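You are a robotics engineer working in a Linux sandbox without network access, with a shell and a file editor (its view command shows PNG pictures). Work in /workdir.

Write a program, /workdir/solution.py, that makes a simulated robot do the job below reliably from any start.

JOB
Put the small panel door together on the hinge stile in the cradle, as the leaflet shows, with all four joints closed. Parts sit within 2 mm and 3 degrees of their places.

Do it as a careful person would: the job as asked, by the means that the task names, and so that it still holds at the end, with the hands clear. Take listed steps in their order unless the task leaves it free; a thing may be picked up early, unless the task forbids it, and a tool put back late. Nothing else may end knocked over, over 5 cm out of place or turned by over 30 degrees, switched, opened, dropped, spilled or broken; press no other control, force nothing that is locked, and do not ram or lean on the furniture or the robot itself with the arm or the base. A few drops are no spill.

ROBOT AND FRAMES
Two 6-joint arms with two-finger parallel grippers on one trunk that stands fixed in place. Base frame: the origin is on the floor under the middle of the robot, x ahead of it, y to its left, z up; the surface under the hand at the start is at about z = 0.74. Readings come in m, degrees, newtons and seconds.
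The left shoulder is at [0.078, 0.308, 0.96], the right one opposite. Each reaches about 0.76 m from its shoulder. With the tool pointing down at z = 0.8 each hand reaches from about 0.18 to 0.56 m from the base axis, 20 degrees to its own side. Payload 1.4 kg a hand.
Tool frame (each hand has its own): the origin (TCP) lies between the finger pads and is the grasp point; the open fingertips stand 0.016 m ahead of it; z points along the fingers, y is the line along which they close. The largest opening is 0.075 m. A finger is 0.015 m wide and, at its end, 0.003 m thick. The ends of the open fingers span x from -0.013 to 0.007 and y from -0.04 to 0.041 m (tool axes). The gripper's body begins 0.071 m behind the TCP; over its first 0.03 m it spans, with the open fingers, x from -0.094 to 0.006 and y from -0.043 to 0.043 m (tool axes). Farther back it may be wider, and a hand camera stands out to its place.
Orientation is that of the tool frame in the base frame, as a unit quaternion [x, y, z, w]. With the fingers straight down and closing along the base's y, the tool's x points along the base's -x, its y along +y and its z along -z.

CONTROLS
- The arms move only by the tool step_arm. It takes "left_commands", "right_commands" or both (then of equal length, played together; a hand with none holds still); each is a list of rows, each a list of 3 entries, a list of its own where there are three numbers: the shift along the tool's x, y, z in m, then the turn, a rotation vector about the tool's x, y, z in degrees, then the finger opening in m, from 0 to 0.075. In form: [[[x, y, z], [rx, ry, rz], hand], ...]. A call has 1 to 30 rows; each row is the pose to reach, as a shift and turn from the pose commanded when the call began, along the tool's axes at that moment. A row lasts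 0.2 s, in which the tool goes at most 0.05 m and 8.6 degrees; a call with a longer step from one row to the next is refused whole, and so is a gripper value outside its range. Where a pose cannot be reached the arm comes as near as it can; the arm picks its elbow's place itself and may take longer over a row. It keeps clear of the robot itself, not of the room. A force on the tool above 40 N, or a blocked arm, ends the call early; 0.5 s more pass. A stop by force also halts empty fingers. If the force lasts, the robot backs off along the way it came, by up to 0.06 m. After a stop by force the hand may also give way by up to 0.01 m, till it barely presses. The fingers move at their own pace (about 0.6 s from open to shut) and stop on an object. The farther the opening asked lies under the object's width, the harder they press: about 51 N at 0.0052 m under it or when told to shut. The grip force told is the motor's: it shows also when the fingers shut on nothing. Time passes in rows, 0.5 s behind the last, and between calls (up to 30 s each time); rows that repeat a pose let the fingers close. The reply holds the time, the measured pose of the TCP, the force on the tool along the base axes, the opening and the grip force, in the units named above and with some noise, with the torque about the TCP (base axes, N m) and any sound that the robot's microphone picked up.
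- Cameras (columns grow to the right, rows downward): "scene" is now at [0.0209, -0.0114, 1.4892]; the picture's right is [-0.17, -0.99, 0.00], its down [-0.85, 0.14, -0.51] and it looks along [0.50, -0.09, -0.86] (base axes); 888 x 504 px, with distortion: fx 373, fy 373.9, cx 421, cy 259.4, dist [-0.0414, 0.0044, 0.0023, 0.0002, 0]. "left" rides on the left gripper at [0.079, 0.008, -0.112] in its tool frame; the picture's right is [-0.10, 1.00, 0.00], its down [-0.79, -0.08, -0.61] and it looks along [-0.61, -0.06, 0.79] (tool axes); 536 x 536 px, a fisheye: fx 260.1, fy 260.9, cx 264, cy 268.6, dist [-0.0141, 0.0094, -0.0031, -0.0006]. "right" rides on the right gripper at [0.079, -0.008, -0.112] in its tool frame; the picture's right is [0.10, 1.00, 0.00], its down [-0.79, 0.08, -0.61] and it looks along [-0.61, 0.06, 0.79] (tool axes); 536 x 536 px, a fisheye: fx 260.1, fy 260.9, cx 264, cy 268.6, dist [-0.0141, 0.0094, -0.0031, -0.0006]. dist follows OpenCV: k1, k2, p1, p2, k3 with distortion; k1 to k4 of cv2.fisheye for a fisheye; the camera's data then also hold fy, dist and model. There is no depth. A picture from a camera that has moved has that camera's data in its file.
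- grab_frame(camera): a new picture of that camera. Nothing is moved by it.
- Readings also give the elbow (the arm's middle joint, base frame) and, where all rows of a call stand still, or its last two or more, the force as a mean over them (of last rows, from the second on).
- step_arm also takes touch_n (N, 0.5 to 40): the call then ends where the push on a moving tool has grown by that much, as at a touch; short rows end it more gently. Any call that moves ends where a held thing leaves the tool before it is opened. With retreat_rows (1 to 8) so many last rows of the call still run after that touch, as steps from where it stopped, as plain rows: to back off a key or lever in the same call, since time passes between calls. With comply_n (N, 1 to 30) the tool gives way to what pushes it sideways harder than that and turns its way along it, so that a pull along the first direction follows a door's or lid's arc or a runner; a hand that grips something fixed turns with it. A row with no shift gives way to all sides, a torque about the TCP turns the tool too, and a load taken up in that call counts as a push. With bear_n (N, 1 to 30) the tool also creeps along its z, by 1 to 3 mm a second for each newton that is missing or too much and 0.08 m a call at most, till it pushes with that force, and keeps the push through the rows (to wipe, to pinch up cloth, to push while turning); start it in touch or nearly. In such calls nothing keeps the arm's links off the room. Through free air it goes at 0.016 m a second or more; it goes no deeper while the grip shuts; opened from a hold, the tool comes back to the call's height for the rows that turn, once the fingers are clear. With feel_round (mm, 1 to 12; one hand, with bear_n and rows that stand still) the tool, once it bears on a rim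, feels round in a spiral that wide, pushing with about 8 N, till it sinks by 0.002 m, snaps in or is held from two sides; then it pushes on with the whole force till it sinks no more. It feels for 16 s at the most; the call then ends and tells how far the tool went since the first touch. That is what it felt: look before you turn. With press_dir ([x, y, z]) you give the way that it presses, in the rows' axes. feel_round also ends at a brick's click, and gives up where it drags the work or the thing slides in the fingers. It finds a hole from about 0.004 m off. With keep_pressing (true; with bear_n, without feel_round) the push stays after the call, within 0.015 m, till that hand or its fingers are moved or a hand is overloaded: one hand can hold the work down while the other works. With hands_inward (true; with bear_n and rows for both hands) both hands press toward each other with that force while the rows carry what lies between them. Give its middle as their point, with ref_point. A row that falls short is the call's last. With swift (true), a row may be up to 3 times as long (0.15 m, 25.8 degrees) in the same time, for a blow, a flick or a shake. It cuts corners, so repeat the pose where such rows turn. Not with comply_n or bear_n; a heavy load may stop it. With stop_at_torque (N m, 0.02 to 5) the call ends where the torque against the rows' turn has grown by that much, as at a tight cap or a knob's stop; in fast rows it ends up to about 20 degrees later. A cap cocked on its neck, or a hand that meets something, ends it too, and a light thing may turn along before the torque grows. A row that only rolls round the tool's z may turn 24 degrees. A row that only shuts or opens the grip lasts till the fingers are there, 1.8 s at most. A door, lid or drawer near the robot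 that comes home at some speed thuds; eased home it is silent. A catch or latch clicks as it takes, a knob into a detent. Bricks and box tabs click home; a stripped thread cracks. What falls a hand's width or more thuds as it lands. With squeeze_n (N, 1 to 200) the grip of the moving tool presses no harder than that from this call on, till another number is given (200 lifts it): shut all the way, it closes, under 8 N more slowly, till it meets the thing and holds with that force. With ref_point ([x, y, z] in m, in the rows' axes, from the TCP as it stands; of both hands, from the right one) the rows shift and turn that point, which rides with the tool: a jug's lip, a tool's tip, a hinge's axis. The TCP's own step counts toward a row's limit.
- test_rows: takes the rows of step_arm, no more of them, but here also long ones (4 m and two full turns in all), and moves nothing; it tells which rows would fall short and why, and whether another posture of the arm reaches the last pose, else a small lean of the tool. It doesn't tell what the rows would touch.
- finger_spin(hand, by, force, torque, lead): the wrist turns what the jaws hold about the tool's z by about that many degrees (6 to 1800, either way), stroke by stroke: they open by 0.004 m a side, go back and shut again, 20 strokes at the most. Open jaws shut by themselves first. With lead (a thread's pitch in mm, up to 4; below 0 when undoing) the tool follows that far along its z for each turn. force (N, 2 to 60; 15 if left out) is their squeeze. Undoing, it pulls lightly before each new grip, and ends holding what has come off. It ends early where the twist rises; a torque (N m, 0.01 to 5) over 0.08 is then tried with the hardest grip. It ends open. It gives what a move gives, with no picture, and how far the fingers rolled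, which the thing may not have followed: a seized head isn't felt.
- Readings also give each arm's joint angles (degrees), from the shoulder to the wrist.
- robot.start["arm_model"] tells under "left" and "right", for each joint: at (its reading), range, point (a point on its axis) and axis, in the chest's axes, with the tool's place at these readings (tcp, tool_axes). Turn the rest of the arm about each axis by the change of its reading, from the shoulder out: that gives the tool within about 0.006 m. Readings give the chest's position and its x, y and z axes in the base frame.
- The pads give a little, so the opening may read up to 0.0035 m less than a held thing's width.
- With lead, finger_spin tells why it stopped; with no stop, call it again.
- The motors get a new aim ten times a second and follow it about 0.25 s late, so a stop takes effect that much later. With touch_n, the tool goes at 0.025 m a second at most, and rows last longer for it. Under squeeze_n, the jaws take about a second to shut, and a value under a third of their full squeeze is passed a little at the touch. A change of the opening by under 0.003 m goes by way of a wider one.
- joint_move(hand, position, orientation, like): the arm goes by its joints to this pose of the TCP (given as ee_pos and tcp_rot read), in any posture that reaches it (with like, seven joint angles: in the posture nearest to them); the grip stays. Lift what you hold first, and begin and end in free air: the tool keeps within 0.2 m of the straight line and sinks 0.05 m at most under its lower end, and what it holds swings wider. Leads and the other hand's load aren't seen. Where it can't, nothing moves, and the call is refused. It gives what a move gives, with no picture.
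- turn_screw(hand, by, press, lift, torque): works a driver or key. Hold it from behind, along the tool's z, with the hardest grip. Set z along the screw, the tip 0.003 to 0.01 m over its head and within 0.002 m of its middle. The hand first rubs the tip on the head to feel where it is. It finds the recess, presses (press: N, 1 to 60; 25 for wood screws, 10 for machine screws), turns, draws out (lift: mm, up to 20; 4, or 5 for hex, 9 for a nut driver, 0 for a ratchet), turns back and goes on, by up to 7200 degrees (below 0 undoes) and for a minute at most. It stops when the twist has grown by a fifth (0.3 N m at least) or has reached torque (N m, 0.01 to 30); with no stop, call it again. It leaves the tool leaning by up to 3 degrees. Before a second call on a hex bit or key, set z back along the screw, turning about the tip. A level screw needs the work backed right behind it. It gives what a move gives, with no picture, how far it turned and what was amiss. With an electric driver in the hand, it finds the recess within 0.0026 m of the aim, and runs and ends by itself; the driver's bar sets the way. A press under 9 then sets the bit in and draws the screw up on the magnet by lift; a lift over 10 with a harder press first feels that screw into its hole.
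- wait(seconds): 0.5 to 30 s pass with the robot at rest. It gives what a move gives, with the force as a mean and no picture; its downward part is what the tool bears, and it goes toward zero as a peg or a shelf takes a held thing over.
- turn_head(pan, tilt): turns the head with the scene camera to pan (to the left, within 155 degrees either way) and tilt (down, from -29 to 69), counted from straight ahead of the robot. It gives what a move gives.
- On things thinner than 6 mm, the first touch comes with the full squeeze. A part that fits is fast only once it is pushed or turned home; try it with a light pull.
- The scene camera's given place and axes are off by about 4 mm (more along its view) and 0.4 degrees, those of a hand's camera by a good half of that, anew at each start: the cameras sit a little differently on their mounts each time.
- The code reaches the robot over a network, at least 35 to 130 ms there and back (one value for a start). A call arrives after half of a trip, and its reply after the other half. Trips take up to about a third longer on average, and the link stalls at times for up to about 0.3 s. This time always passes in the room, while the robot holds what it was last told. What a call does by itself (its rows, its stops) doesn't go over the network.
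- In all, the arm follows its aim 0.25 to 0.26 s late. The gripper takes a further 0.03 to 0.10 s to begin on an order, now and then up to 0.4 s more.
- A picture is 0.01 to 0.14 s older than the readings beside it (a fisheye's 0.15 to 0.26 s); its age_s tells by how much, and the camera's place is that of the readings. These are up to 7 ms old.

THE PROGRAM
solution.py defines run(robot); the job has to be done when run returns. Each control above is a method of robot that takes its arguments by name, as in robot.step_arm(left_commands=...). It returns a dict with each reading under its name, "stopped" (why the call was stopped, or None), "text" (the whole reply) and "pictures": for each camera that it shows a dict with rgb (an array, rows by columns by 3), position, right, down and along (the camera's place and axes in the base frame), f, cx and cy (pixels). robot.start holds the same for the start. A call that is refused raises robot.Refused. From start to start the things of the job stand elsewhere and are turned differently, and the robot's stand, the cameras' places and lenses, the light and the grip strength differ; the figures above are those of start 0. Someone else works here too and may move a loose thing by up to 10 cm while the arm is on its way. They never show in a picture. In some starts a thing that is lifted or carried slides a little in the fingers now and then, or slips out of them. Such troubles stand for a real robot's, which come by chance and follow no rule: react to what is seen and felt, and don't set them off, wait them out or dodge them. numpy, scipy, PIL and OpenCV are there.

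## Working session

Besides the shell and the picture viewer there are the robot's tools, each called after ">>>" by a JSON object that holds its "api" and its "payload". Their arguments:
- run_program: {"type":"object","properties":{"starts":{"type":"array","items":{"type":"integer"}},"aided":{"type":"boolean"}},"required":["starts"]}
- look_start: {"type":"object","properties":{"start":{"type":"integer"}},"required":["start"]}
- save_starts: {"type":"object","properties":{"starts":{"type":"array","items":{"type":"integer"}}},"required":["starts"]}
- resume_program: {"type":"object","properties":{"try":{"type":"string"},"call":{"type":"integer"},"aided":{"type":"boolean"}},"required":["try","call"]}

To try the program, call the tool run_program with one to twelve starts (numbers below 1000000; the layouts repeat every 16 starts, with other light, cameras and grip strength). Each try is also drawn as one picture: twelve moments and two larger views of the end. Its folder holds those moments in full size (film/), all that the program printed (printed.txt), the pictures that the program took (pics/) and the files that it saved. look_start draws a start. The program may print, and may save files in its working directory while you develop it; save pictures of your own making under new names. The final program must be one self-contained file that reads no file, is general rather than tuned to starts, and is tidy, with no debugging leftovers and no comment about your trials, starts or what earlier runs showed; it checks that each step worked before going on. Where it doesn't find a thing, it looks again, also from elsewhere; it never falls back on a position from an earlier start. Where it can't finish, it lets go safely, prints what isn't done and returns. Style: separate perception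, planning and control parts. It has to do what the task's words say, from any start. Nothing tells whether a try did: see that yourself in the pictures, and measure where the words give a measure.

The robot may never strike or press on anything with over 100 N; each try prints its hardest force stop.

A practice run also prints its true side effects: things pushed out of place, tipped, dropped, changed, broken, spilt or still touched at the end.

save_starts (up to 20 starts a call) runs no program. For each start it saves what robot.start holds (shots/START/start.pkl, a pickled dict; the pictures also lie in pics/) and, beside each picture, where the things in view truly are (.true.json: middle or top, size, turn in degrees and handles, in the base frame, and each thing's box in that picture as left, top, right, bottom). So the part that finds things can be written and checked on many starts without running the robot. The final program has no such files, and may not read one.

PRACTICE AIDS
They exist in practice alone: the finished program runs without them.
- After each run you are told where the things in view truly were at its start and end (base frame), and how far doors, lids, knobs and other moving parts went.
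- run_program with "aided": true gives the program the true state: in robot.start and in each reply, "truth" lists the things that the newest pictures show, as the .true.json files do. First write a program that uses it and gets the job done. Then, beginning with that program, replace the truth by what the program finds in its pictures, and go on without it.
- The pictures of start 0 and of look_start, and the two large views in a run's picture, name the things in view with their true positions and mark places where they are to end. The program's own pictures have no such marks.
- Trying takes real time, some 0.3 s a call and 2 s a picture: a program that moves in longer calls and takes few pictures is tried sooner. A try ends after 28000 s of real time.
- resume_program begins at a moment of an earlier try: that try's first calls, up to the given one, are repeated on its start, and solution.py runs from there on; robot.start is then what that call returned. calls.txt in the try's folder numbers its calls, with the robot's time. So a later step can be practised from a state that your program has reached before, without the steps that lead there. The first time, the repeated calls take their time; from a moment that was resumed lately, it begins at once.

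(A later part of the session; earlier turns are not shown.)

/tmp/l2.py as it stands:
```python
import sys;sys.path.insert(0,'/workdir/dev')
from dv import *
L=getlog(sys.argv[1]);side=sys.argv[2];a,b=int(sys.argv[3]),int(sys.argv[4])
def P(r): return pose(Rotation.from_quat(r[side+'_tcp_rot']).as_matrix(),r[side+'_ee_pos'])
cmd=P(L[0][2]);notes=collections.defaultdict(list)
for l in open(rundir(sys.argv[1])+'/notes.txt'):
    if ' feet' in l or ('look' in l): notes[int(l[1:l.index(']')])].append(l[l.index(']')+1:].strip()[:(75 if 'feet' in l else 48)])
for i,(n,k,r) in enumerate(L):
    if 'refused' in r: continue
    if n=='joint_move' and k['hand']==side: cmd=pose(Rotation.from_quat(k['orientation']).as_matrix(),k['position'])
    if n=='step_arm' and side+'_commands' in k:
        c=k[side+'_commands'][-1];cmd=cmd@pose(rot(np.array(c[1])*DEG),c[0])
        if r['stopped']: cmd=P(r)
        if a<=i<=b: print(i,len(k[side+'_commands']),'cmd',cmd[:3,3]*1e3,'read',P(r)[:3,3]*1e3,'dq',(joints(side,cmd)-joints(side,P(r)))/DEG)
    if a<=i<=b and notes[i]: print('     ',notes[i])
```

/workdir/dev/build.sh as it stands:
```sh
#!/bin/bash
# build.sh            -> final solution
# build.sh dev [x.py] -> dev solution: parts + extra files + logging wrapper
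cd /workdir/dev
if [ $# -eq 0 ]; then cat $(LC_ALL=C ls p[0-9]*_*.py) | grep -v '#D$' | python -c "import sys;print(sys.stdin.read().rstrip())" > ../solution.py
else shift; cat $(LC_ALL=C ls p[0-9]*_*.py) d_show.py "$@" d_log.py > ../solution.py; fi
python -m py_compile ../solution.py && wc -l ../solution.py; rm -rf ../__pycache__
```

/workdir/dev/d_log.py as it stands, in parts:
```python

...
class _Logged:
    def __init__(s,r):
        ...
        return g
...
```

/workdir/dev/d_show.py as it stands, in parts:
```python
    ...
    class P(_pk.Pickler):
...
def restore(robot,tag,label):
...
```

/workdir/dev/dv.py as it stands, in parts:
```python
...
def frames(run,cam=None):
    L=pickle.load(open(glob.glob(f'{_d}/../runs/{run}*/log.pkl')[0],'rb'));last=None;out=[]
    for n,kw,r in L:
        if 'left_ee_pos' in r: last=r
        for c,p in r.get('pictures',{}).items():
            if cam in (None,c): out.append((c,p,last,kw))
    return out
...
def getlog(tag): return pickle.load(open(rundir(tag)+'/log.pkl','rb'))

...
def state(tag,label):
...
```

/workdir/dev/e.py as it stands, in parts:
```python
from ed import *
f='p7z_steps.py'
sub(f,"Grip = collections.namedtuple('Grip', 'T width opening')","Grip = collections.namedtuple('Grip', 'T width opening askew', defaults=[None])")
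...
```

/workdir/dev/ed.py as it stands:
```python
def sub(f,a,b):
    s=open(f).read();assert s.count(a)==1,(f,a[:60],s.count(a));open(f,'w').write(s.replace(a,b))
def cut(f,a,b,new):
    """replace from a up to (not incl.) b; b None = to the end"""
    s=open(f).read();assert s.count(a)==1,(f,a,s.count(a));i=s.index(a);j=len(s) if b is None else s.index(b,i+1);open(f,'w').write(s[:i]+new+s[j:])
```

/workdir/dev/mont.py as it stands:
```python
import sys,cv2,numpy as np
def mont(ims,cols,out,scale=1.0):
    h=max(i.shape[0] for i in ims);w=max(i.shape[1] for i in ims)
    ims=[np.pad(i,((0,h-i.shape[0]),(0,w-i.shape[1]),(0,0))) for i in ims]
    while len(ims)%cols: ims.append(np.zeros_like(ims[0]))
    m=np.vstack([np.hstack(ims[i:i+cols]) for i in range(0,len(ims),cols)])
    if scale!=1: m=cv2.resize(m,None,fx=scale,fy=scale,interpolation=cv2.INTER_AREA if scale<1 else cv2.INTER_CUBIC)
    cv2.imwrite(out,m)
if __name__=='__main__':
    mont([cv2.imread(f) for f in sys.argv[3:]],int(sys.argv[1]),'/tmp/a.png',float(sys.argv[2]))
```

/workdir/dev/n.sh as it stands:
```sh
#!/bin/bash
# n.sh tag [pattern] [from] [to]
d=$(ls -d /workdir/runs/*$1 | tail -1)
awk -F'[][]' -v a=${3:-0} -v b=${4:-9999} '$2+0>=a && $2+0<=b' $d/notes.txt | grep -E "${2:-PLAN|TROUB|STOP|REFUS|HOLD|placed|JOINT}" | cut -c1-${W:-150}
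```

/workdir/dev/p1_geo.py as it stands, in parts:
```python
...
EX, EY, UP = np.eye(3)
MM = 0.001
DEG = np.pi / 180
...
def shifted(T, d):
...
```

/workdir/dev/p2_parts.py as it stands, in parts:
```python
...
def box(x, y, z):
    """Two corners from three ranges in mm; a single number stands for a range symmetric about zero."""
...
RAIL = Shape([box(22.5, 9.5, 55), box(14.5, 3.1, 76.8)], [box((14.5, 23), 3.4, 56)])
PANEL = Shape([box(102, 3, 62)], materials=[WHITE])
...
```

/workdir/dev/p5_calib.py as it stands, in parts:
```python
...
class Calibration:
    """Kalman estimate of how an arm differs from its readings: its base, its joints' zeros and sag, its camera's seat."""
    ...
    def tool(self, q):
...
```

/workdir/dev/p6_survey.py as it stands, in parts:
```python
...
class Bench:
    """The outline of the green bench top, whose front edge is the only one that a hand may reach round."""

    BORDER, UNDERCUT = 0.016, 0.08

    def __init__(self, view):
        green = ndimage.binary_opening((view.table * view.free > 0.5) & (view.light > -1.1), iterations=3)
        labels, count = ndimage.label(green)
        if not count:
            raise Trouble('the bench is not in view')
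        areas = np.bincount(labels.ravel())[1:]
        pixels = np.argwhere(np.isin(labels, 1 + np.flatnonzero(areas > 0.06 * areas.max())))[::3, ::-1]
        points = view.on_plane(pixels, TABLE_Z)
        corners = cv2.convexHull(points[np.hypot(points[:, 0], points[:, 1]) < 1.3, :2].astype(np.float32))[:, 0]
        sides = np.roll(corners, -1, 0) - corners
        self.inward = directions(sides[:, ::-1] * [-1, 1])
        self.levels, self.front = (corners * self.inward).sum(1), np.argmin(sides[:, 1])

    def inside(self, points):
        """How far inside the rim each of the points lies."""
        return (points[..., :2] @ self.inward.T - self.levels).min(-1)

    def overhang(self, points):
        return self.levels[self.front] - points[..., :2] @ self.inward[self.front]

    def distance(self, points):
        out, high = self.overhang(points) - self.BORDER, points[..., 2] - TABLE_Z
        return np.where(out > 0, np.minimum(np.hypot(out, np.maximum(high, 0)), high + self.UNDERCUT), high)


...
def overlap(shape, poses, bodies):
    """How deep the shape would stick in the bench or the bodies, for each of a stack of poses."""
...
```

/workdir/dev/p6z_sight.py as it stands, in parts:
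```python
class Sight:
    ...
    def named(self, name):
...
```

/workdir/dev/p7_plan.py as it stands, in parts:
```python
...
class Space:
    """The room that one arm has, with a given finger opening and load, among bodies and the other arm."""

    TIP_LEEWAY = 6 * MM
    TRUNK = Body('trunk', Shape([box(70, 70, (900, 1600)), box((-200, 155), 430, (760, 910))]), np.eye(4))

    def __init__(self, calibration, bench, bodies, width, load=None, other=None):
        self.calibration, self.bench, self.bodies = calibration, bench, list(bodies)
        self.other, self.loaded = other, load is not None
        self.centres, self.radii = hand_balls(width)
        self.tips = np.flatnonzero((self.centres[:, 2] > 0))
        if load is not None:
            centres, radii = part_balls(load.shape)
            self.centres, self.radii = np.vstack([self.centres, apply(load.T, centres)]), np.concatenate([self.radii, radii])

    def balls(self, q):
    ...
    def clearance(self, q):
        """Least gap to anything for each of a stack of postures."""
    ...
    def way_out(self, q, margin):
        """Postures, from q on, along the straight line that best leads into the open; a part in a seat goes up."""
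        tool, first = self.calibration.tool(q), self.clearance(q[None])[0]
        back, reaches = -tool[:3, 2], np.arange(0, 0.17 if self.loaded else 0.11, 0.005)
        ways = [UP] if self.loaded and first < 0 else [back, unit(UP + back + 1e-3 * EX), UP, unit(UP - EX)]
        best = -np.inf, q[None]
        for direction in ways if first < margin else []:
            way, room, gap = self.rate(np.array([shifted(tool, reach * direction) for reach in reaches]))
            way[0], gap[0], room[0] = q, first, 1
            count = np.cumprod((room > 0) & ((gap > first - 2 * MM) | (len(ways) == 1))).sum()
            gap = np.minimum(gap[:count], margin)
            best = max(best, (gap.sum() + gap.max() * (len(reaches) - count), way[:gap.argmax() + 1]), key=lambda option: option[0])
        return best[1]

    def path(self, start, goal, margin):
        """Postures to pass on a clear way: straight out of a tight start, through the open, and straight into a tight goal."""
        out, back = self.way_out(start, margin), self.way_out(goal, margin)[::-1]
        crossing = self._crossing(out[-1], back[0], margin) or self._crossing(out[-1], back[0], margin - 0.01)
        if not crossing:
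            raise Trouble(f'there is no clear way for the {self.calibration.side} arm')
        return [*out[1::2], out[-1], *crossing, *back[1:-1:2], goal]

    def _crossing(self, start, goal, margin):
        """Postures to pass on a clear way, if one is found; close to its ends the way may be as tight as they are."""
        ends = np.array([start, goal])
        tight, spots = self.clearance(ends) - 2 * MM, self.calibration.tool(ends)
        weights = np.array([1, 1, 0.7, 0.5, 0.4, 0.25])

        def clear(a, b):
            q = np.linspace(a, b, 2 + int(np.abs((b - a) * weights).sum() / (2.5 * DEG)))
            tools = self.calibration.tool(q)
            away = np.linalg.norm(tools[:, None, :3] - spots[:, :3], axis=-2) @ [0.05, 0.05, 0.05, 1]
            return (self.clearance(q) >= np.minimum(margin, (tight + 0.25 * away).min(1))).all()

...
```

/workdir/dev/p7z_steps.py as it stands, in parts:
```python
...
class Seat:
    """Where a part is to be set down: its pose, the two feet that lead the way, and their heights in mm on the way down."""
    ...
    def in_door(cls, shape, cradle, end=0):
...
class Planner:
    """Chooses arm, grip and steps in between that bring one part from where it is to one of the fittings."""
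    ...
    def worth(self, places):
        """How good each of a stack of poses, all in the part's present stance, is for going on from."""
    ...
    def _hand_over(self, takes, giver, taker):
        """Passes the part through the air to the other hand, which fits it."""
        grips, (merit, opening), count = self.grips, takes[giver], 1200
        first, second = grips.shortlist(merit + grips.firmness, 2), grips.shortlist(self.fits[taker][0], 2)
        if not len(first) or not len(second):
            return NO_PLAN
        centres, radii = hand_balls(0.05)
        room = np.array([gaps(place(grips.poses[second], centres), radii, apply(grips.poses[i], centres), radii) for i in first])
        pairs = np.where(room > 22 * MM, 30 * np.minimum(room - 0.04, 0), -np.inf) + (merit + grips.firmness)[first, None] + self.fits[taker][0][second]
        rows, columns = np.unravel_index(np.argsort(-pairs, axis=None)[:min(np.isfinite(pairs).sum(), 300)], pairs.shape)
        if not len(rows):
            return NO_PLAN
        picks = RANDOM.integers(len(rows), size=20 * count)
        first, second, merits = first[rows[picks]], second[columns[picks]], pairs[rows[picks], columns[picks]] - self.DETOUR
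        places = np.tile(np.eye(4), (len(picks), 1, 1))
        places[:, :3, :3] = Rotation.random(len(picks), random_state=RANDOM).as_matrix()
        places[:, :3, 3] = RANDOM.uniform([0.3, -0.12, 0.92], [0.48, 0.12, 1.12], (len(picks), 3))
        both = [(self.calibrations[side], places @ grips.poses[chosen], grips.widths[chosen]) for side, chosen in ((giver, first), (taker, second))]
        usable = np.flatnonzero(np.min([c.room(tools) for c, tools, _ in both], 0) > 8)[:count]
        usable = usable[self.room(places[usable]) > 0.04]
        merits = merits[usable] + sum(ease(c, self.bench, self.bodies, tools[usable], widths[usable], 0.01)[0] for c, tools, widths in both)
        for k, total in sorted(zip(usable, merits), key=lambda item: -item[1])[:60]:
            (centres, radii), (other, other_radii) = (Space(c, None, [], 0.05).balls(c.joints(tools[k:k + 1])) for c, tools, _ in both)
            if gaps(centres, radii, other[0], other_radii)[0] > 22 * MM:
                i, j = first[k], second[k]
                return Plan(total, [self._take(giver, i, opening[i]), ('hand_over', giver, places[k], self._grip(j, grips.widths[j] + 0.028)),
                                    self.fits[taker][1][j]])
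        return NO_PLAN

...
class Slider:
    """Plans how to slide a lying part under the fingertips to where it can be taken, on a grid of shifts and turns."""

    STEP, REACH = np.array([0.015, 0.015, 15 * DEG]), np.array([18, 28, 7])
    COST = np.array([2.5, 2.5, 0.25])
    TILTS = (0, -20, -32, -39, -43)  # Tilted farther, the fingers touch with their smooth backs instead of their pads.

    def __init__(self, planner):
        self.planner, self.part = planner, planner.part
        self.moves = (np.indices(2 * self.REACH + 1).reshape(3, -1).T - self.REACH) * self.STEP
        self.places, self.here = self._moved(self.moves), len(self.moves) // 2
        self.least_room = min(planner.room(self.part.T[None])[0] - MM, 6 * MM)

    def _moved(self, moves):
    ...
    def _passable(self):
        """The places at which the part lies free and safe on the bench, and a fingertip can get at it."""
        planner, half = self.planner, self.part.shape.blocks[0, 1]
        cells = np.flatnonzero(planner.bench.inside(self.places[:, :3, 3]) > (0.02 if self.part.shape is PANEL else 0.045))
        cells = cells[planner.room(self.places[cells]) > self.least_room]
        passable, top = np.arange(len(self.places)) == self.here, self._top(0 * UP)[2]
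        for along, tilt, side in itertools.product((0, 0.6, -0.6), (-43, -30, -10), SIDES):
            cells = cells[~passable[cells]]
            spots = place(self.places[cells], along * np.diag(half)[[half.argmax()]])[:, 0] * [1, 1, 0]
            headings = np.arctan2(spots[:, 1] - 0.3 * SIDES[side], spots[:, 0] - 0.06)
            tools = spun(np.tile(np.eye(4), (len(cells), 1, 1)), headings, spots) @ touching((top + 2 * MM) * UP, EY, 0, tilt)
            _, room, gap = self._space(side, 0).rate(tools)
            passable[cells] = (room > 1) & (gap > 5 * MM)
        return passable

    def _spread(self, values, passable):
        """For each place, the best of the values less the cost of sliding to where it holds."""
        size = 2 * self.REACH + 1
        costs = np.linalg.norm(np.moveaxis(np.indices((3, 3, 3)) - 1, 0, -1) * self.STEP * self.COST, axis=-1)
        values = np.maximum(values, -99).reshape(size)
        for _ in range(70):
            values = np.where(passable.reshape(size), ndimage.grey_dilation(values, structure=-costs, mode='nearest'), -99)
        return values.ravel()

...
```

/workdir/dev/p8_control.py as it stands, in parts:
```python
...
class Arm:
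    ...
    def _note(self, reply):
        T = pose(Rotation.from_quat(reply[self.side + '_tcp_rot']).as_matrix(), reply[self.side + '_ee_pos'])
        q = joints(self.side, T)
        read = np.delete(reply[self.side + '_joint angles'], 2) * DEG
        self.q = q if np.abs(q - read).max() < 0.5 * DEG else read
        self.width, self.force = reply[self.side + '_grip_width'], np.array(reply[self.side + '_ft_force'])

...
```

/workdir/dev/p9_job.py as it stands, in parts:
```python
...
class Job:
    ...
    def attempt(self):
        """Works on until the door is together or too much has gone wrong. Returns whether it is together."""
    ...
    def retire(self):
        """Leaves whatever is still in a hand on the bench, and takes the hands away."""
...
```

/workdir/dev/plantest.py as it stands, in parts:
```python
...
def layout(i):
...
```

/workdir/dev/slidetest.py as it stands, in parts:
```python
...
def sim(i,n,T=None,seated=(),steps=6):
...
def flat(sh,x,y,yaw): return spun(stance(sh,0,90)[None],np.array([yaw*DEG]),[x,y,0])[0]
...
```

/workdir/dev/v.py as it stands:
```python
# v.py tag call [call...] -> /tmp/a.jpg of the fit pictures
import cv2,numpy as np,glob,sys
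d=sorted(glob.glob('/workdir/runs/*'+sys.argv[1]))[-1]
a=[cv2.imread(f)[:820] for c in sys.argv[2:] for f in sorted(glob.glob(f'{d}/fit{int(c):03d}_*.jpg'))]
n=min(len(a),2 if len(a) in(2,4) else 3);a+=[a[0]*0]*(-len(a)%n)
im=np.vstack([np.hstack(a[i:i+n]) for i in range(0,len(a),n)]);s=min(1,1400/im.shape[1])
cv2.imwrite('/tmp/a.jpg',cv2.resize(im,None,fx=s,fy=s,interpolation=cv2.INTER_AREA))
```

```bash
cd /workdir/dev; python - <<'E'
from dv import *
L=getlog('021_start64');last=None
for i,(n,k,r) in enumerate(L):
    if 'truth' in r and n in('grab_frame','start'):
        T=r['truth'] if isinstance(r['truth'],list) else r['truth']['things']
        for t in T:
            if t['name']=='plywood panel':
                v=(*t['centre'],t['yaw'],t['tilt'])
                if v!=last: print(i,v);last=v
job=state('021_start64','done151');b=job.sight.bench
print(b.inward[b.front],b.levels[b.front], job.sight.named('cradle').T[:3,3])
print(L[169][2]['right_ft_force'],L[170][2]['right_ft_force'],L[170][2]['right_grip_width'])
E
cat slidetest.py
```

```text
0 (0.343, -0.125, 0.743, 84.0, 90)
20 (0.321, -0.184, 0.743, 81.0, 90)
78 (0.334, -0.248, 0.743, 73.0, 90)
115 (0.343, -0.28, 0.743, 56.0, 90)
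128 (0.343, -0.279, 0.743, 56.0, 90)
151 (0.32, -0.38, 0.743, 51.0, 90)
[ 1.   -0.01] 0.30735275998675826 [ 0.51 -0.11  0.8 ]
[-14.2, -4.4, 3.5] [-0.4, 0.3, 4.6] 0.0072
from plantest import *
def sim(i,n,T=None,seated=(),steps=6):
    bench,B,C=layout(i);F=[Seat.in_door(RAIL,C,e) for e in (-1,1)]
    for m,e in seated: B[m].T=F[e].home
    F=[f for e,f in enumerate(F) if e not in [x[1] for x in seated]] if n[0]=='r' else [Seat.in_door(B[n].shape,C)]
    if n=='stile': B['panel'].T=Seat.in_door(PANEL,C).home
    if T is not None: B[n].T=T
    print('==',i,n,B[n].T[:2,3])
    for k in range(steps):
        t=time.time();p=Planner(cal,bench,[b for b in B.values() if b is not B[n]],B[n],F).plan();print('   ',say(p,B[n],C),round(time.time()-t),'s',flush=True)
        if not p.steps: break
        s=p.steps[-1]
        if s[0]=='drag': B[n].T=blend(B[n].T,s[2][-1]@inv(s[2][0])@B[n].T,.92)
        elif len(s[2].goals)==1: B[n].T=s[3]
        else: break
def flat(sh,x,y,yaw): return spun(stance(sh,0,90)[None],np.array([yaw*DEG]),[x,y,0])[0]
if __name__=='__main__':
    for i in (0,4,7):
        B=layout(i)[1];sim(i,max(('rail 1','rail 2'),key=lambda n:B[n].T[0,3]))
    sim(1,'rail 2',flat(RAIL,.626,.032,-5),[('rail 1',1)])
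    both=[('rail 1',1),('rail 2',0)]
    sim(13,'panel',flat(PANEL,.39,-.05,20),both);sim(3,'panel',flat(PANEL,.42,-.1,70),both)
```

```bash
cd /workdir/dev; python /tmp/l2.py 021_start64 left 15 19 | cut -c1-110;  python /tmp/l2.py 021_start64 left 73 77| cut -c1-110;  python /tmp/l2.py 021_start64 right 146 150| cut -c1-110
```

```text
15 12 cmd [ 335.86 -127.68  772.28] read [ 335.4 -128.5  771.4] dq [-0.06 -0.13 -0.01  0.19  0.03 -0.31]
16 6 cmd [ 321.54 -109.77  746.07] read [ 331.9 -124.9  767.1] dq [-0.12  1.81  0.82  1.61 -0.99 -0.22]
17 30 cmd [ 299.28 -188.    736.48] read [ 316.1 -201.4  769. ] dq [ 0.76  2.87  0.82  1.06 -0.69 -0.34]
18 6 cmd [ 300.94 -193.66  741.9 ] read [ 314.4 -208.3  769.6] dq [ 0.38  2.1   1.18  1.17 -0.69 -0.22]
19 11 cmd [ 315.12 -207.42  790.84] read [ 314.  -206.9  787.5] dq [-0.12 -0.4   0.1  -0.08 -0.19 -0.16]
73 12 cmd [ 315.77 -182.49  770.34] read [ 315.4 -182.8  769.4] dq [-0.02 -0.11 -0.12  0.34  0.07 -0.08]
74 7 cmd [ 301.16 -157.51  736.79] read [ 314.3 -182.5  768.1] dq [ 0.01  1.89  1.39  3.31 -0.14  0.25]
75 30 cmd [ 309.79 -229.66  728.42] read [ 322.9 -251.   769.5] dq [ 0.12  3.37  0.35  2.86  0.06 -0.45]
76 6 cmd [ 314.18 -235.37  734.97] read [ 325.2 -255.9  769.9] dq [0.07 2.25 1.34 2.18 0.56 0.11]
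77 11 cmd [ 325.52 -254.97  789.7 ] read [ 324.2 -252.7  781.8] dq [-0.1  -0.52 -0.46  0.32 -0.39 -0.11]
146 14 cmd [ 337.36 -267.86  772.52] read [ 336.6 -268.4  771.8] dq [ 0.13 -0.06 -0.16  0.19  0.14  0.26]
147 6 cmd [ 319.34 -268.62  760.47] read [ 330.8 -268.7  767.6] dq [ 0.14  1.08  0.29  1.28 -0.84 -0.02]
148 30 cmd [ 301.61 -379.09  759.64] read [ 315.  -378.2  767.5] dq [-0.21  1.43  0.61  0.9   0.75  0.85]
149 6 cmd [ 299.21 -386.8   761.31] read [ 311.  -387.7  767.8] dq [-0.35  0.84  0.85  0.45 -0.1  -0.07]
150 11 cmd [ 312.14 -387.54  788.09] read [ 311.1 -387.4  786.4] dq [-0.04 -0.4  -0.03  0.14 -0.06  0.23]
```

```bash
cd /workdir/dev; PYTHONPATH=. python - <<'E'
from ed import *
sub('p7_plan.py','box((-200, 155), 430, (760, 910))','box((-200, 170), 465, (750, 912))')
sub('p6_survey.py','BORDER, UNDERCUT = 0.016, 0.08','BORDER, UNDERCUT = 0.028, 0.08')
sub('p7_plan.py','self.other, self.loaded = other, load is not None','self.other, self.load = other, load')
sub('p7_plan.py','0.17 if self.loaded else','0.17 if self.load else')
sub('p7_plan.py','if self.loaded and first','if self.load and first')
sub('p7_plan.py','''        crossing = self._crossing(out[-1], back[0], margin) or self._crossing(out[-1], back[0], margin - 0.01)
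''','''        crossing = (self._crossing(out[-1], back[0], margin, self._safety)
                    or self._crossing(out[-1], back[0], margin - 0.01, self.clearance))
''')
sub('p7_plan.py','''    def _crossing(self, start, goal, margin):''','''    def _safety(self, q):
        """The clearance, which for a loaded hand also counts how far the load is from leaving the bench."""
        if not self.load:
            return self.clearance(q)
        return np.minimum(self.clearance(q), self.bench.inside((self.calibration.tool(q) @ self.load.T)[:, :3, 3]) - 0.03)

    def _crossing(self, start, goal, margin, clearance):''')
sub('p7_plan.py','tight, spots = self.clearance(ends)','tight, spots = clearance(ends)')
sub('p7_plan.py','return (self.clearance(q) >= np','return (clearance(q) >= np')
sub('p7z_steps.py','''RANDOM.uniform([0.3, -0.12, 0.92], [0.48, 0.12, 1.12], (len(picks), 3))''','''RANDOM.uniform([0.06, -0.12, 0.9], [0.17, 0.12, 1.1], (len(picks), 3)) + self.bench.overhang(0 * UP) * EX''')
sub('p7z_steps.py','''    STEP, REACH = np.array([0.015, 0.015, 15 * DEG]), np.array([18, 28, 7])
    COST = np.array([2.5, 2.5, 0.25])
''','''    STEP, COST = np.array([0.015, 0.015, 15 * DEG]), np.array([2.5, 2.5, 0.25])
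''')
sub('p7z_steps.py','''        self.moves = (np.indices(2 * self.REACH + 1).reshape(3, -1).T - self.REACH) * self.STEP
''','''        self.size = np.array([37, 57, 15 if self.part.shape is RAIL else 1])  # The longer parts don't turn under two fingertips.
        self.moves = (np.indices(self.size).reshape(3, -1).T - self.size // 2) * self.STEP
''')
sub('p7z_steps.py','''        size = 2 * self.REACH + 1
''','')
sub('p7z_steps.py','-99).reshape(size)','-99).reshape(self.size)')
sub('p7z_steps.py','passable.reshape(size)','passable.reshape(self.size)')
sub('p7z_steps.py','(0.02 if self.part.shape is PANEL else 0.045)','(0.008 if self.part.shape is PANEL else 0.045)')
E
cat > /tmp/s.py <<'E'
import sys;sys.path.insert(0,'/workdir/dev')
from slidetest import *
both=[('rail 1',1),('rail 2',0)]
r=np.random.default_rng(int(sys.argv[2]));n=sys.argv[1];k=0
while k<int(sys.argv[3]):
    i=r.integers(16);bench,B,C=layout(i)
    sh=B[n].shape;T=flat(sh,r.uniform(.3,.62),C[1,3]+r.uniform(-.3,.25),r.uniform(0,180))
    if bench.inside(T[:3,3])<.04 or overlap(sh,shifted(T,MM*UP)[None],[b for b in B.values() if b.name not in(n,'rail 1','rail 2')])[0]>0: continue
    print('cradle',C[:2,3],'yaw',np.degrees(np.arctan2(T[1,0],T[0,0])).round(),end=' ');sim(i,n,T,both);k+=1
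E
(OMP_NUM_THREADS=1 python /tmp/s.py panel 0 6 > /tmp/o1 2>&1 &  OMP_NUM_THREADS=1 python /tmp/s.py panel 1 6 > /tmp/o2 2>&1; wait); cat /tmp/o1 /tmp/o2 | cut -c1-150
```

```text
cradle [ 0.55 -0.06] yaw 5.0 == 11 panel [ 0.4  -0.13]
    -3.9 drag l by [-45. -30.   0.] tilt 43 w0.055 3 s
    -3.2 take l w6/34 at[-76   0 -26] tilt90; HAND [ 0.48 -0.11  1.09] to w6 at[55  0 46]; fit r x0.0 z[-10   0  -1] short 40 2 s
cradle [ 0.5  -0.01] yaw 95.0 == 10 panel [0.34 0.09]
    -inf  3 s
cradle [0.51 0.09] yaw 65.0 == 14 panel [0.36 0.16]
    -4.7 drag l by [-30.  90.   0.] tilt 20 w0.055 4 s
    -4.6 drag l by [-15.  15.  -0.] tilt 32 w0.055 3 s
    -inf  3 s
cradle [0.51 0.09] yaw 129.0 == 14 panel [ 0.34 -0.04]
    -inf  3 s
cradle [ 0.5  -0.01] yaw 96.0 == 10 panel [ 0.34 -0.27]
    -4.7 drag r by [ -30. -195.    0.] tilt 20 w0.055 5 s
    -3.4 take r w6/34 at[ -7   0 -58] tilt90; HAND [ 0.4  -0.04  0.99] to w6 at[-38   0  49]; fit l x0.0 z[ 9  0 -5] short 12 3 s
cradle [0.56 0.04] yaw 75.0 == 6 panel [0.39 0.25]
    -4.1 drag l by [-15. 195.   0.] tilt 20 w0.055 3 s
    -3.2 take r w6/24 at[-70   0 -52] tilt90; HAND [ 0.43 -0.1   0.94] to w6 at[55  0 46]; fit l x0.0 z[10  0 -1] short 40 2 s
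cradle [0.49 0.09] yaw 47.0 == 15 panel [0.33 0.12]
    -inf  3 s
cradle [0.56 0.04] yaw 57.0 == 6 panel [0.45 0.23]
    -4.6 drag l by [-75.  45.   0.] tilt 32 w0.055 4 s
    -2.9 take l w6/34 at[-70   0 -51] tilt90; HAND [0.43 0.07 1.05] to w6 at[55  0 46]; fit r x0.0 z[-10   0  -1] short 40 2 s
cradle [0.55 0.04] yaw 148.0 == 1 panel [ 0.39 -0.11]
    -3.7 take l w6/34 at[ 97   0 -47] tilt90; HAND [ 0.42 -0.05  1.09] to w6 at[-55   0  56]; fit r x0.0 z[-10   0  -3] short 25 5 s
cradle [0.5  0.09] yaw 150.0 == 5 panel [0.34 0.23]
    -inf  3 s
cradle [0.5  0.04] yaw 56.0 == 13 panel [0.35 0.16]
    -4.4 drag l by [-30. 195.   0.] tilt 20 w0.055 6 s
    -3.9 drag l by [-15. 195.   0.] tilt 0 w0.055 5 s
    -2.3 take l w6/34 at[-45   0 -44] tilt90; HAND [ 0.4  -0.09  1.09] to w6 at[39  0 57]; fit r x0.0 z[-9  0 -4] short 12 3 s
cradle [0.5  0.09] yaw 71.0 == 5 panel [0.35 0.19]
    -4.9 drag l by [-30.  75.   0.] tilt 0 w0.055 4 s
    -4.3 drag l by [-15. 195.   0.] tilt 20 w0.055 3 s
    -3.4 drag l by [ -0. 135.   0.] tilt 39 w0.055 4 s
    -2.3 take l w6/34 at[-61   0 -53] tilt90; HAND [ 0.43 -0.02  1.08] to w6 at[39  0 57]; fit r x0.0 z[-9  0 -4] short 12 2 s
```

```bash
cd /workdir/dev; cat > /tmp/s2.py <<'E'
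import sys;sys.path.insert(0,'/workdir/dev')
from slidetest import *
for i in map(int,sys.argv[1:]):
    bench,B,C=layout(i);F=[Seat.in_door(RAIL,C,e) for e in (-1,1)];B['rail 1'].T,B['rail 2'].T=F[0].home,F[1].home
    ys=np.arange(-.55,.7,.05);print(i,'edge',bench.overhang(0*UP),' '.join(f'{y*100:3.0f}' for y in ys))
    for yaw in range(0,180,22):
        Ts=np.array([flat(PANEL,0,y,yaw) for y in ys]);Ts[:,0,3]=(bench.overhang(Ts[:,:3,3])+.012)/bench.inward[bench.front][0]
        B['panel'].T=Ts[10];P=Planner(cal,bench,[b for b in B.values() if b is not B['panel']],B['panel'],[])
        w=P.worth(Ts);ok=bench.inside(Ts[:,:3,3])>.008
        print(f'{yaw:26d}',' '.join('  x' if not o else '  .' if v<-50 else f'{-10*(v+2):3.0f}' for v,o in zip(w,ok)))
E
python /tmp/s2.py 10 5 11
```

```text
10 edge 0.29633019784069153 -55 -50 -45 -40 -35 -30 -25 -20 -15 -10  -5   0   5  10  15  20  25  30  35  40  45  50  55  60  65
                         0  -0   3   6   .   .   .   .   .   .   .   .   .   .   .   .   .   .   .   .   .  10   4  -0   x   x
                        22  -0  -0   2   .   .   .   .   .   .   .   .   .   .   .   .   .   .   .   .   .   .   2  -0   x   x
                        44  -0  -0   3   .   .   .   .   .   .   .   .   .   .   .   .   .   .   .   .   .   .  13   1   x   x
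                        66  -0   .   .   .   .   .   .   .   .   .   .   .   .   .   .   .   .   .   .   .   .   .   3   x   x
                        88   .   .   .   .   .   .   .   .   .   .   .   .   .   .   .   .   .   .   .   .   .   .   .   x   x
                       110   7   .   .   .   .   .   .   .   .   .   .   .   .   .   .   .   .   .   .   9   3   1   0   x   x
                       132   2   8   .   .   .   .   .   .   .   .   .   .   .   .   .   .   .   .   .  10   2   1  -0   x   x
                       154   0   3   .   .   .   .   .   .   .   .   .   .   .   .   .   .   .   .   .   .   3   0  -0   x   x
                       176  -0   1   8   .   .   .   .   .   .   .   .   .   .   .   .   .   .   .   .   .   .   4  -0   x   x
5 edge 0.29572769360647544 -55 -50 -45 -40 -35 -30 -25 -20 -15 -10  -5   0   5  10  15  20  25  30  35  40  45  50  55  60  65
                         0   x   x   6   .   .   .   .   .   .   .   .   .   .   .   .   .   .   .   .   .  10   4  -0  -0   x
                        22   x   x   2   .   .   .   .   .   .   .   .   .   .   .   .   .   .   .   .   .   .   2  -0  -0   x
                        44   x   x   3   .   .   .   .   .   .   .   .   .   .   .   .   .   .   .   .   .   .  13   2  -0   x
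                        66   x   x   .   .   .   .   .   .   .   .   .   .   .   .   .   .   .   .   .   .   .   .   3   4   x
                        88   x   x   .   .   .   .   .   .   .   .   .   .   .   .   .   .   .   .   .   .   .   .   .   6   x
                       110   x   x   .   .   .   .   .   .   .   .   .   .   .   .   .   .   .   .   .   9   3   1   1   1   x
                       132   x   x   .   .   .   .   .   .   .   .   .   .   .   .   .   .   .   .   .  10   3   1  -0  -0   x
                       154   x   x   .   .   .   .   .   .   .   .   .   .   .   .   .   .   .   .   .   .   4   0  -0  -0   x
                       176   x   x   8   .   .   .   .   .   .   .   .   .   .   .   .   .   .   .   .   .   .   4  -0  -0   x
11 edge 0.34314701479327187 -55 -50 -45 -40 -35 -30 -25 -20 -15 -10  -5   0   5  10  15  20  25  30  35  40  45  50  55  60  65
                         0  -0  -0   3   .   5   3   5  11   .   .   .   .   .   .  13   8   5   3   5   7   7   3   x   x   x
                        22  -0  -0   1  11   8   4   3   .   .   .   .   .   .   .   .   .   6   3   4  10   .   1   x   x   x
                        44  -0  -0   0   5   6   3   4   .   .   .   .   .   .   .   .   .   .   3   4  10   .   7   x   x   x
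                        66  -0   .   .   .   .   .   .   .   .   .   .   .   .   .   .   .   .   .   .   .   .   .   x   x   x
                        88   .   .   .   .   .   .   .   .   .   .   .   .   .   .   .   .   .   .   .   .   .   .   x   x   x
                       110   4   .   .   9   4   6   8  16   .   .   .   .   .   .   .  10   4   6   6   6   2   1   x   x   x
                       132  -0   6   .   5   3   3   3   4   7   .   .   .   .   .   .   7   3   4   5   6   2  -0   x   x   x
                       154  -0   3   .   6   4   6   6   9   .   .   .   .   .   .   .  10   4   6   .   .   1  -0   x   x   x
                       176  -0   0   6   9   3   3   5   7   9   .   .   .   .   .   6   4   3   3   3   3   6   1   x   x   x
```

```bash
cd /workdir/dev; cat > e11.py <<'E'
def run(robot):
    job=restore(robot,'021_start64','done151')
    job.hands.mishaps=[]
    print(job.attempt());job.retire()
E
./build.sh dev e11.py; grep -c . ../runs/021_start64/calls.txt;  sed -n '473,476p' ../runs/021_start64/calls.txt | cut -c1-100; head -2 ../runs/021_start64/calls.txt
```

```text
2531 ../solution.py
498
473 1374.2 s step_arm
474 1374.3 s grab_frame
475 1378.0 s step_arm
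476 1378.1 s grab_frame
1 0.8 s joint_move
2 2.8 s step_arm
```

>>> {"api": "resume_program", "payload": {"try": "021_start64", "call": 474, "aided": true}}

```text
start 64: the program ran to its end; ended at 1871 s after 204 calls; force stops 0; side effects: none; picture: runs/022_start64/film.png
truly, at the start (base frame, m): door rail middle [0.655, 0.076, 0.749], turned 155.0 degrees; door rail middle [0.364, 0.401, 0.749], turned 28.0 degrees; plywood panel middle [0.542, -0.384, 0.81], turned -14.0 degrees; plain stile middle [0.523, -0.462, 0.78], turned -14.0 degrees; hinge stile middle [0.5, -0.11, 0.774], turned -90.0 degrees; panel rest middle [0.533, -0.423, 0.755], turned -14.0 degrees; rail rest middle [0.471, 0.221, 0.755], turned -114.0 degrees
truly, at the end (base frame, m): door rail middle [0.5, -0.228, 0.852], turned 90.0 degrees; door rail middle [0.5, 0.007, 0.852], turned -90.0 degrees; plywood panel middle [0.5, -0.111, 0.851], turned 90.0 degrees; plain stile middle [0.5, -0.11, 0.929], turned 90.0 degrees; panel rest middle [0.533, -0.423, 0.755], turned -14.0 degrees; rail rest middle [0.47, 0.221, 0.755], turned -114.0 degrees
Setback: the right arm fell short.
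Setback: the panel is not where it was.
True
calls 204 cpu 97
```

```bash
cd /workdir/dev; W=190 ./n.sh 022_start64 "PLAN|TROUB|HOLD|placed|JOINT|width|in hand|before|AGAIN|discover"; cat > short.py <<'E'
from dv import *
import re
for d in sorted(glob.glob('../runs/'+sys.argv[1])):
  L=pickle.load(open(d+'/log.pkl','rb'))
  for i,(n,k,r) in enumerate(L):
    for m in re.findall(r'((\w+) hand out of reach.*)',r.get('text','')):
        side=m[1];print(d[-11:],i,m[0][:200].replace('hand out of reach, approached as far as the arm can',''),r[side+'_joint angles'])
        q=np.delete(r[side+'_joint angles'],2)*DEG;sp=Space(Calibration(side),None,[],r[side+'_grip_width']);c,rr=sp.balls(q[None]);dd=Space.TRUNK.distance(c[0])-rr
        own=len(sp.radii);dd[own:own+1]=1
        print('   ',' | '.join(f'{i-own} {(c[0][i]*1e3).round().astype(int)} r{rr[i]*1e3:.0f} d{dd[i]*1000:.0f}' for i in np.argsort(dd)[:3]))
E
python short.py '022*'
```

```text
[2] PLAN panel -3.3 drag r by [   0. -195.    0.] tilt 20 w0.055
[9] TROUBLE the right arm fell short
[15] PLAN panel -3.2 drag r by [  -0. -180.    0.] tilt 32 w0.055
[28] PLAN panel -2.1 take r w6/34 at[-69   0 -50] tilt89; HAND [ 0.5 -0.   1.1] to w6 at[ 39   0 -57]; fit l x0.0 z[ 9  0 -4] short 12
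[40] before close [-0.3 -0.   0.1 -0.   0.3 -0.4]
[41] width 0.0061
[43] in hand [ 1.  -0.7 -1.1 -0.9 -2.   1.2] est-true [ 2.6 -9.4  0. ] tilt 80
[58] TROUBLE the panel is not where it was
[66] HOLDING panel True
[83] before close [ 1.3 -0.8 -0.6  0.3 -0.1  0.3]
[84] width 0.0055
[143] placed [ 0. -0.  0.  0. -0.  0.] est-true [-1. -0.  1.] tilt 0
[146] PLAN stile -0.3 take r w19/47 at[-29   0  18] tilt60; fit r x0.0 z[-9  0 -5] short 0
[159] before close [ 0.4  0.5  1.2 -0.2 -0.3  0.2]
[160] width 0.0185
[162] in hand [ 1.  -0.  -0.5  0.6  0.3 -0.9] est-true [ 1.5 -7.2  0.5] tilt 178
[197] placed [0.2 0.6 0.3 0.2 0.2 0.5] est-true [1.1 0.4 0.9] tilt 180
[203] JOINTS [0.9 1. ] (np.float64(0.4576784095886493), np.int64(195)) est-true [1.  0.4 1.5] tilt 180
022_start64 9 right : row 3 (row 3: the arm would meet the robot's body; short by 0.004 m and 2.0 degrees) [-18.8, 11.1, 0.0, 149.4, -2.4, 91.0, 5.9]
    -2 [ 190 -338  849] r24 d-4 | -1 [ 195 -327  849] r24 d1 | -3 [ 221 -345  863] r13 d38
```

```bash
cd /workdir/dev; W=190 ./n.sh 022_start64 "look|confirms" 44 82; python v.py 022_start64 49 55 58 2>&1 | tail -1; ls ../runs/022_start64/fit0[4-6]*; ./build.sh dev
```

```text
[47]   confirms panel 0.38 116 1.0
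[47] look ['r'] ['[ 0.2  0.2  0.8 -0.1  0.2  0. ]'] ce:0.65/262 pt:0.68/60 se:0.62/11 rt:0.81/62 r2:0.53/70 r1:0.63/69 pl:0.38/116
[53] look ['l'] ['[ 0.4  0.8  0.1 -0.   0.  -0.1]'] ce:0.63/57 pt:0.68/43 se:0.66/33 r2:0.60/92 pl:0.40/125
[53]   confirms panel 0.4 125 1.0
[56] look ['l'] ['[-0.5  0.7  0.1 -0.   0.1 -0.1]'] ce:0.66/95 pt:0.68/40 se:0.39/36 r2:0.56/94 r1:0.57/19 pl:0.37/153
[56]   confirms panel 0.37 153 1.0
[58] look ['l'] ['[ 0.2  0.7  0.2  0.1 -0.   0.1]'] ce:0.65/101 pt:0.68/41 se:0.54/36 r2:0.56/95 r1:0.63/11 pl:0.03/119
[58]   confirms panel 0.03 119 1.0
[63]   confirms panel 0.37 116 1.0
[63] look ['r'] ['[ 0.4  0.6  0.3 -0.   0.1  0.1]'] ce:0.64/262 pt:0.62/65 se:0.45/13 rt:0.81/62 r2:0.48/72 r1:0.65/72 pl:0.37/116
[70]   confirms panel 0.58 116 1.0
[70] look ['r'] ['[ 1.  -0.4 -0.  -0.1  0.1 -0. ]'] ce:0.65/243 pt:0.42/24 se:0.31/46 rt:0.79/53 r2:0.22/15 r1:0.64/49 pl:0.58/116
[75] look ['l'] ['[ 0.3  0.6 -0.9  0.1  0.1  0. ]'] ce:0.63/46 pt:0.68/41 se:0.65/33 r2:0.59/96 pl:0.40/124
[75]   confirms panel 0.4 124 1.0
[78] look ['l'] ['[-0.1 -0.8 -0.2  0.1 -0.1 -0.2]'] ce:0.63/57 pt:0.67/40 se:0.65/34 r2:0.59/95 pl:0.30/91
[78]   confirms panel 0.3 91 1.0
[81] look ['l'] ['[ 0.3 -0.  -0.1  0.1 -0.1 -0.1]'] ce:0.64/61 pt:0.65/43 se:0.66/34 r2:0.58/92 pl:0.36/97
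[81]   confirms panel 0.36 97 1.0
../runs/022_start64/fit040_7.jpg
../runs/022_start64/fit043_8.jpg
../runs/022_start64/fit047_9.jpg
../runs/022_start64/fit053_0.jpg
../runs/022_start64/fit056_1.jpg
../runs/022_start64/fit058_2.jpg
../runs/022_start64/fit063_3.jpg
2527 ../solution.py
```

View /tmp/a.jpg

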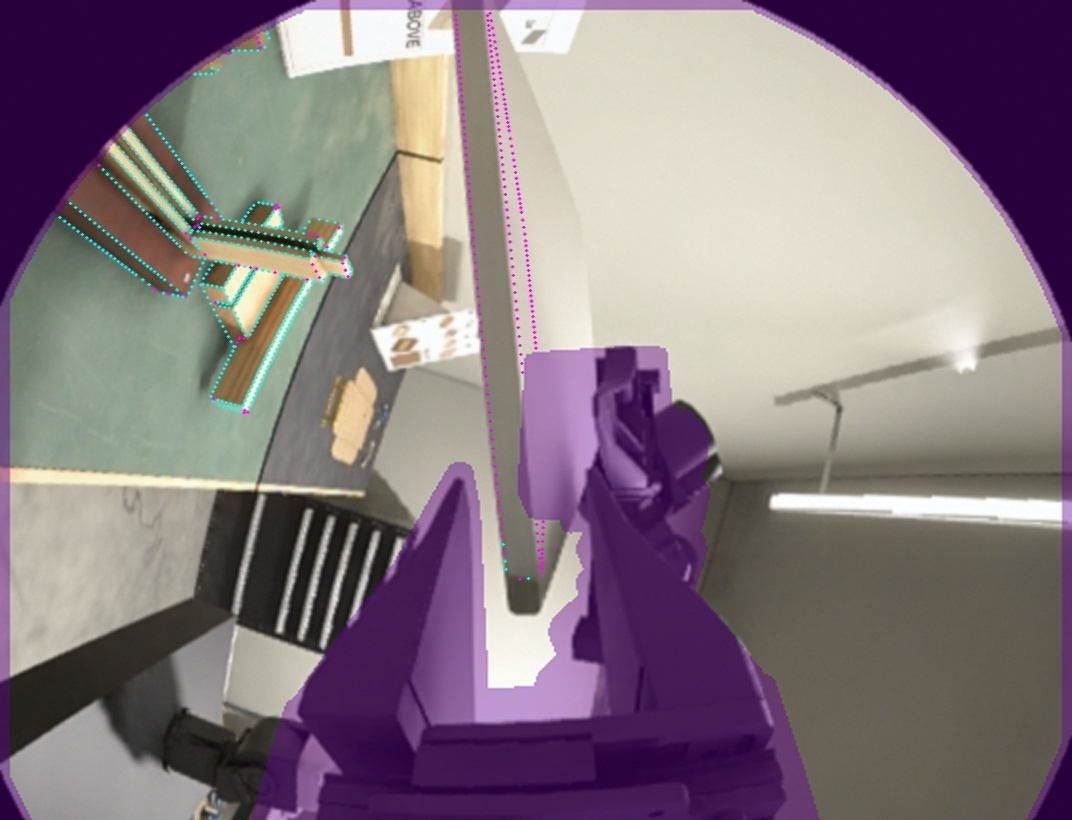

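>>> {"api": "run_program", "payload": {"starts": [75,76,77,78,79,80,86,88], "aided": true}}

```text
start 75: the program ran to its end; ended at 854 s after 327 calls; force stops 0; side effects: none; picture: runs/023_start75/film.png
truly, at the start (base frame, m): door rail middle [0.489, 0.401, 0.749], turned -175.0 degrees; door rail middle [0.534, 0.157, 0.749], turned -78.0 degrees; plywood panel middle [0.473, -0.267, 0.81], turned -15.0 degrees; plain stile middle [0.452, -0.344, 0.78], turned -15.0 degrees; rail rest middle [0.498, 0.268, 0.755], turned -93.0 degrees; hinge stile middle [0.55, -0.06, 0.774], turned -90.0 degrees; panel rest middle [0.463, -0.305, 0.755], turned -15.0 degrees
truly, at the end (base frame, m): door rail middle [0.55, -0.178, 0.852], turned 90.0 degrees; door rail middle [0.55, 0.057, 0.852], turned -90.0 degrees; plywood panel middle [0.55, -0.061, 0.851], turned -90.0 degrees; plain stile middle [0.55, -0.061, 0.929], turned 90.0 degrees; panel rest middle [0.463, -0.303, 0.755], turned -16.0 degrees; rail rest middle [0.498, 0.268, 0.755], turned -93.0 degrees
The door is together and its joints are closed.
calls 327 cpu 184

start 76: the program ran to its end; ended at 1206 s after 439 calls; force stops 0; side effects: none; picture: runs/023_start76/film.png
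truly, at the start (base frame, m): door rail middle [0.46, 0.025, 0.749], turned 152.0 degrees; door rail middle [0.67, -0.09, 0.774], turned 99.0 degrees; plywood panel middle [0.51, -0.36, 0.81], turned 28.0 degrees; plain stile middle [0.548, -0.43, 0.78], turned 28.0 degrees; panel rest middle [0.529, -0.395, 0.755], turned 28.0 degrees; rail rest middle [0.59, 0.23, 0.755], turned -90.0 degrees; hinge stile middle [0.6, -0.06, 0.774], turned -90.0 degrees
truly, at the end (base frame, m): door rail middle [0.6, -0.179, 0.852], turned 90.0 degrees; door rail middle [0.6, 0.057, 0.852], turned -90.0 degrees; plywood panel middle [0.6, -0.061, 0.851], turned 90.0 degrees; plain stile middle [0.6, -0.061, 0.929], turned 90.0 degrees; panel rest middle [0.529, -0.394, 0.755], turned 28.0 degrees
Setback: the rail 2 is not where it was.
Setback: the rail 2 is not where it was.
The door is together and its joints are closed.
calls 439 cpu 229

start 77: the program ran to its end; ended at 685 s after 270 calls; force stops 0; side effects: none; picture: runs/023_start77/film.png
truly, at the start (base frame, m): door rail middle [0.397, 0.146, 0.749], turned 18.0 degrees; door rail middle [0.382, 0.387, 0.749], turned -103.0 degrees; plywood panel middle [0.456, -0.203, 0.81], turned 7.0 degrees; plain stile middle [0.466, -0.283, 0.78], turned 7.0 degrees; hinge stile middle [0.5, 0.04, 0.774], turned -90.0 degrees; panel rest middle [0.461, -0.243, 0.755], turned 7.0 degrees; rail rest middle [0.536, 0.333, 0.755], turned -99.0 degrees
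truly, at the end (base frame, m): door rail middle [0.5, -0.077, 0.852], turned 90.0 degrees; door rail middle [0.5, 0.158, 0.852], turned -90.0 degrees; plywood panel middle [0.5, 0.041, 0.851], turned 90.0 degrees; plain stile middle [0.5, 0.041, 0.929], turned 90.0 degrees; panel rest middle [0.461, -0.243, 0.755], turned 7.0 degrees; rail rest middle [0.536, 0.333, 0.755], turned -99.0 degrees
The door is together and its joints are closed.
calls 270 cpu 168

start 78: the program ran to its end; ended at 784 s after 315 calls; force stops 0; side effects: none; picture: runs/023_start78/film.png
truly, at the start (base frame, m): door rail middle [0.4, 0.299, 0.762], turned 29.0 degrees; door rail middle [0.384, 0.207, 0.749], turned 8.0 degrees; plywood panel middle [0.434, -0.19, 0.81], turned 12.0 degrees; plain stile middle [0.45, -0.268, 0.78], turned 12.0 degrees; panel rest middle [0.442, -0.229, 0.755], turned 12.0 degrees; hinge stile middle [0.5, 0.09, 0.774], turned -90.0 degrees; rail rest middle [0.49, 0.38, 0.755], turned -90.0 degrees
truly, at the end (base frame, m): door rail middle [0.5, 0.208, 0.852], turned -90.0 degrees; door rail middle [0.5, -0.027, 0.852], turned 90.0 degrees; plywood panel middle [0.5, 0.089, 0.851], turned 90.0 degrees; plain stile middle [0.5, 0.09, 0.929], turned 90.0 degrees; rail rest middle [0.49, 0.38, 0.755], turned -90.0 degrees; panel rest middle [0.442, -0.229, 0.755], turned 12.0 degrees
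The door is together and its joints are closed.
calls 315 cpu 167

start 79: the program ran to its end; ended at 1041 s after 396 calls; force stops 0; side effects: none; picture: runs/023_start79/film.png
truly, at the start (base frame, m): door rail middle [0.388, 0.198, 0.749], turned 44.0 degrees; door rail middle [0.633, 0.485, 0.749], turned 3.0 degrees; plywood panel middle [0.466, -0.203, 0.81], turned 23.0 degrees; plain stile middle [0.498, -0.276, 0.78], turned 23.0 degrees; panel rest middle [0.482, -0.239, 0.755], turned 23.0 degrees; hinge stile middle [0.5, 0.09, 0.774], turned -90.0 degrees; rail rest middle [0.49, 0.38, 0.755], turned -90.0 degrees
truly, at the end (base frame, m): door rail middle [0.5, -0.028, 0.852], turned 90.0 degrees; door rail middle [0.5, 0.207, 0.852], turned -90.0 degrees; plywood panel middle [0.5, 0.089, 0.851], turned 90.0 degrees; plain stile middle [0.5, 0.09, 0.929], turned 90.0 degrees; rail rest middle [0.49, 0.38, 0.755], turned -90.0 degrees; panel rest middle [0.482, -0.239, 0.755], turned 23.0 degrees
Setback: the rail 1 has slipped out of the left hand.
Setback: the rail 2 has slipped out of the left hand.
Setback: the panel has slipped out of the right hand.
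The door is together and its joints are closed.
calls 396 cpu 216

start 80: the program ran to its end; ended at 821 s after 308 calls; force stops 0; side effects: none; picture: runs/023_start80/film.png
truly, at the start (base frame, m): door rail middle [0.655, 0.076, 0.749], turned 155.0 degrees; door rail middle [0.364, 0.401, 0.749], turned 28.0 degrees; plywood panel middle [0.542, -0.384, 0.81], turned -14.0 degrees; plain stile middle [0.523, -0.462, 0.78], turned -14.0 degrees; hinge stile middle [0.5, -0.11, 0.774], turned -90.0 degrees; rail rest middle [0.471, 0.221, 0.755], turned -114.0 degrees; panel rest middle [0.533, -0.423, 0.755], turned -14.0 degrees
truly, at the end (base frame, m): door rail middle [0.5, 0.007, 0.852], turned -90.0 degrees; door rail middle [0.5, -0.228, 0.852], turned 90.0 degrees; plywood panel middle [0.5, -0.111, 0.851], turned 90.0 degrees; plain stile middle [0.5, -0.11, 0.929], turned 90.0 degrees; panel rest middle [0.533, -0.423, 0.755], turned -14.0 degrees; rail rest middle [0.471, 0.221, 0.755], turned -114.0 degrees
Setback: the panel is not where it was put.
The door is together and its joints are closed.
calls 308 cpu 192

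start 86: the program ran to its end; ended at 881 s after 343 calls; force stops 0; side effects: none; picture: runs/023_start86/film.png
truly, at the start (base frame, m): door rail middle [0.528, 0.238, 0.749], turned -75.0 degrees; door rail middle [0.507, 0.254, 0.77], turned 9.0 degrees; plywood panel middle [0.492, -0.222, 0.81], turned 5.0 degrees; plain stile middle [0.498, -0.302, 0.78], turned 5.0 degrees; panel rest middle [0.495, -0.262, 0.755], turned 5.0 degrees; hinge stile middle [0.55, 0.039, 0.774], turned -90.0 degrees; rail rest middle [0.55, 0.38, 0.755], turned -81.0 degrees
truly, at the end (base frame, m): door rail middle [0.55, 0.157, 0.852], turned -90.0 degrees; door rail middle [0.55, -0.078, 0.852], turned 90.0 degrees; plywood panel middle [0.55, 0.039, 0.851], turned 90.0 degrees; plain stile middle [0.55, 0.04, 0.929], turned 90.0 degrees; panel rest middle [0.495, -0.262, 0.755], turned 5.0 degrees; rail rest middle [0.55, 0.38, 0.755], turned -82.0 degrees
The door is together and its joints are closed.
calls 343 cpu 199

start 88: the program ran to its end; ended at 2977 s after 1217 calls; force stops 0; side effects: none; picture: runs/023_start88/film.png
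truly, at the start (base frame, m): door rail middle [0.581, 0.143, 0.749], turned -140.0 degrees; door rail middle [0.57, 0.166, 0.768], turned -43.0 degrees; plywood panel middle [0.465, -0.202, 0.81], turned -74.0 degrees; plain stile middle [0.388, -0.224, 0.78], turned -74.0 degrees; panel rest middle [0.427, -0.213, 0.755], turned -74.0 degrees
truly, at the end (base frame, m): door rail middle [0.712, 0.075, 0.852], turned -135.0 degrees; door rail middle [0.546, -0.091, 0.852], turned 45.0 degrees; plywood panel middle [0.629, -0.007, 0.851], turned -135.0 degrees; plain stile middle [0.528, 0.057, 0.762], turned 63.0 degrees; brass door pull middle [-0.011, -0.633, 0.754], turned -40.0 degrees; panel rest middle [0.426, -0.213, 0.755], turned -74.0 degrees; cardboard tray left inner wall middle [-0.097, -0.733, 0.741], turned to 0.0 degrees (shut 90.0, open 0.0)
truly, parts that move: cardboard tray left inner wall turns from 90 (shut) to 0 (open) degrees: 0 at the start, 0 to 0 on the way, 0 at the end
Setback: the stile has slipped out of the right hand.
Setback: the stile does not go in.
Setback: the right arm cannot reach.
Setback: the stile has slipped out of the right hand.
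Setback: the right arm cannot reach.
Setback: the right arm cannot reach.
Setback: the stile has slipped out of the right hand.
Setback: the stile does not go in.
The door is not finished; not in place: stile.
calls 1217 cpu 639
```

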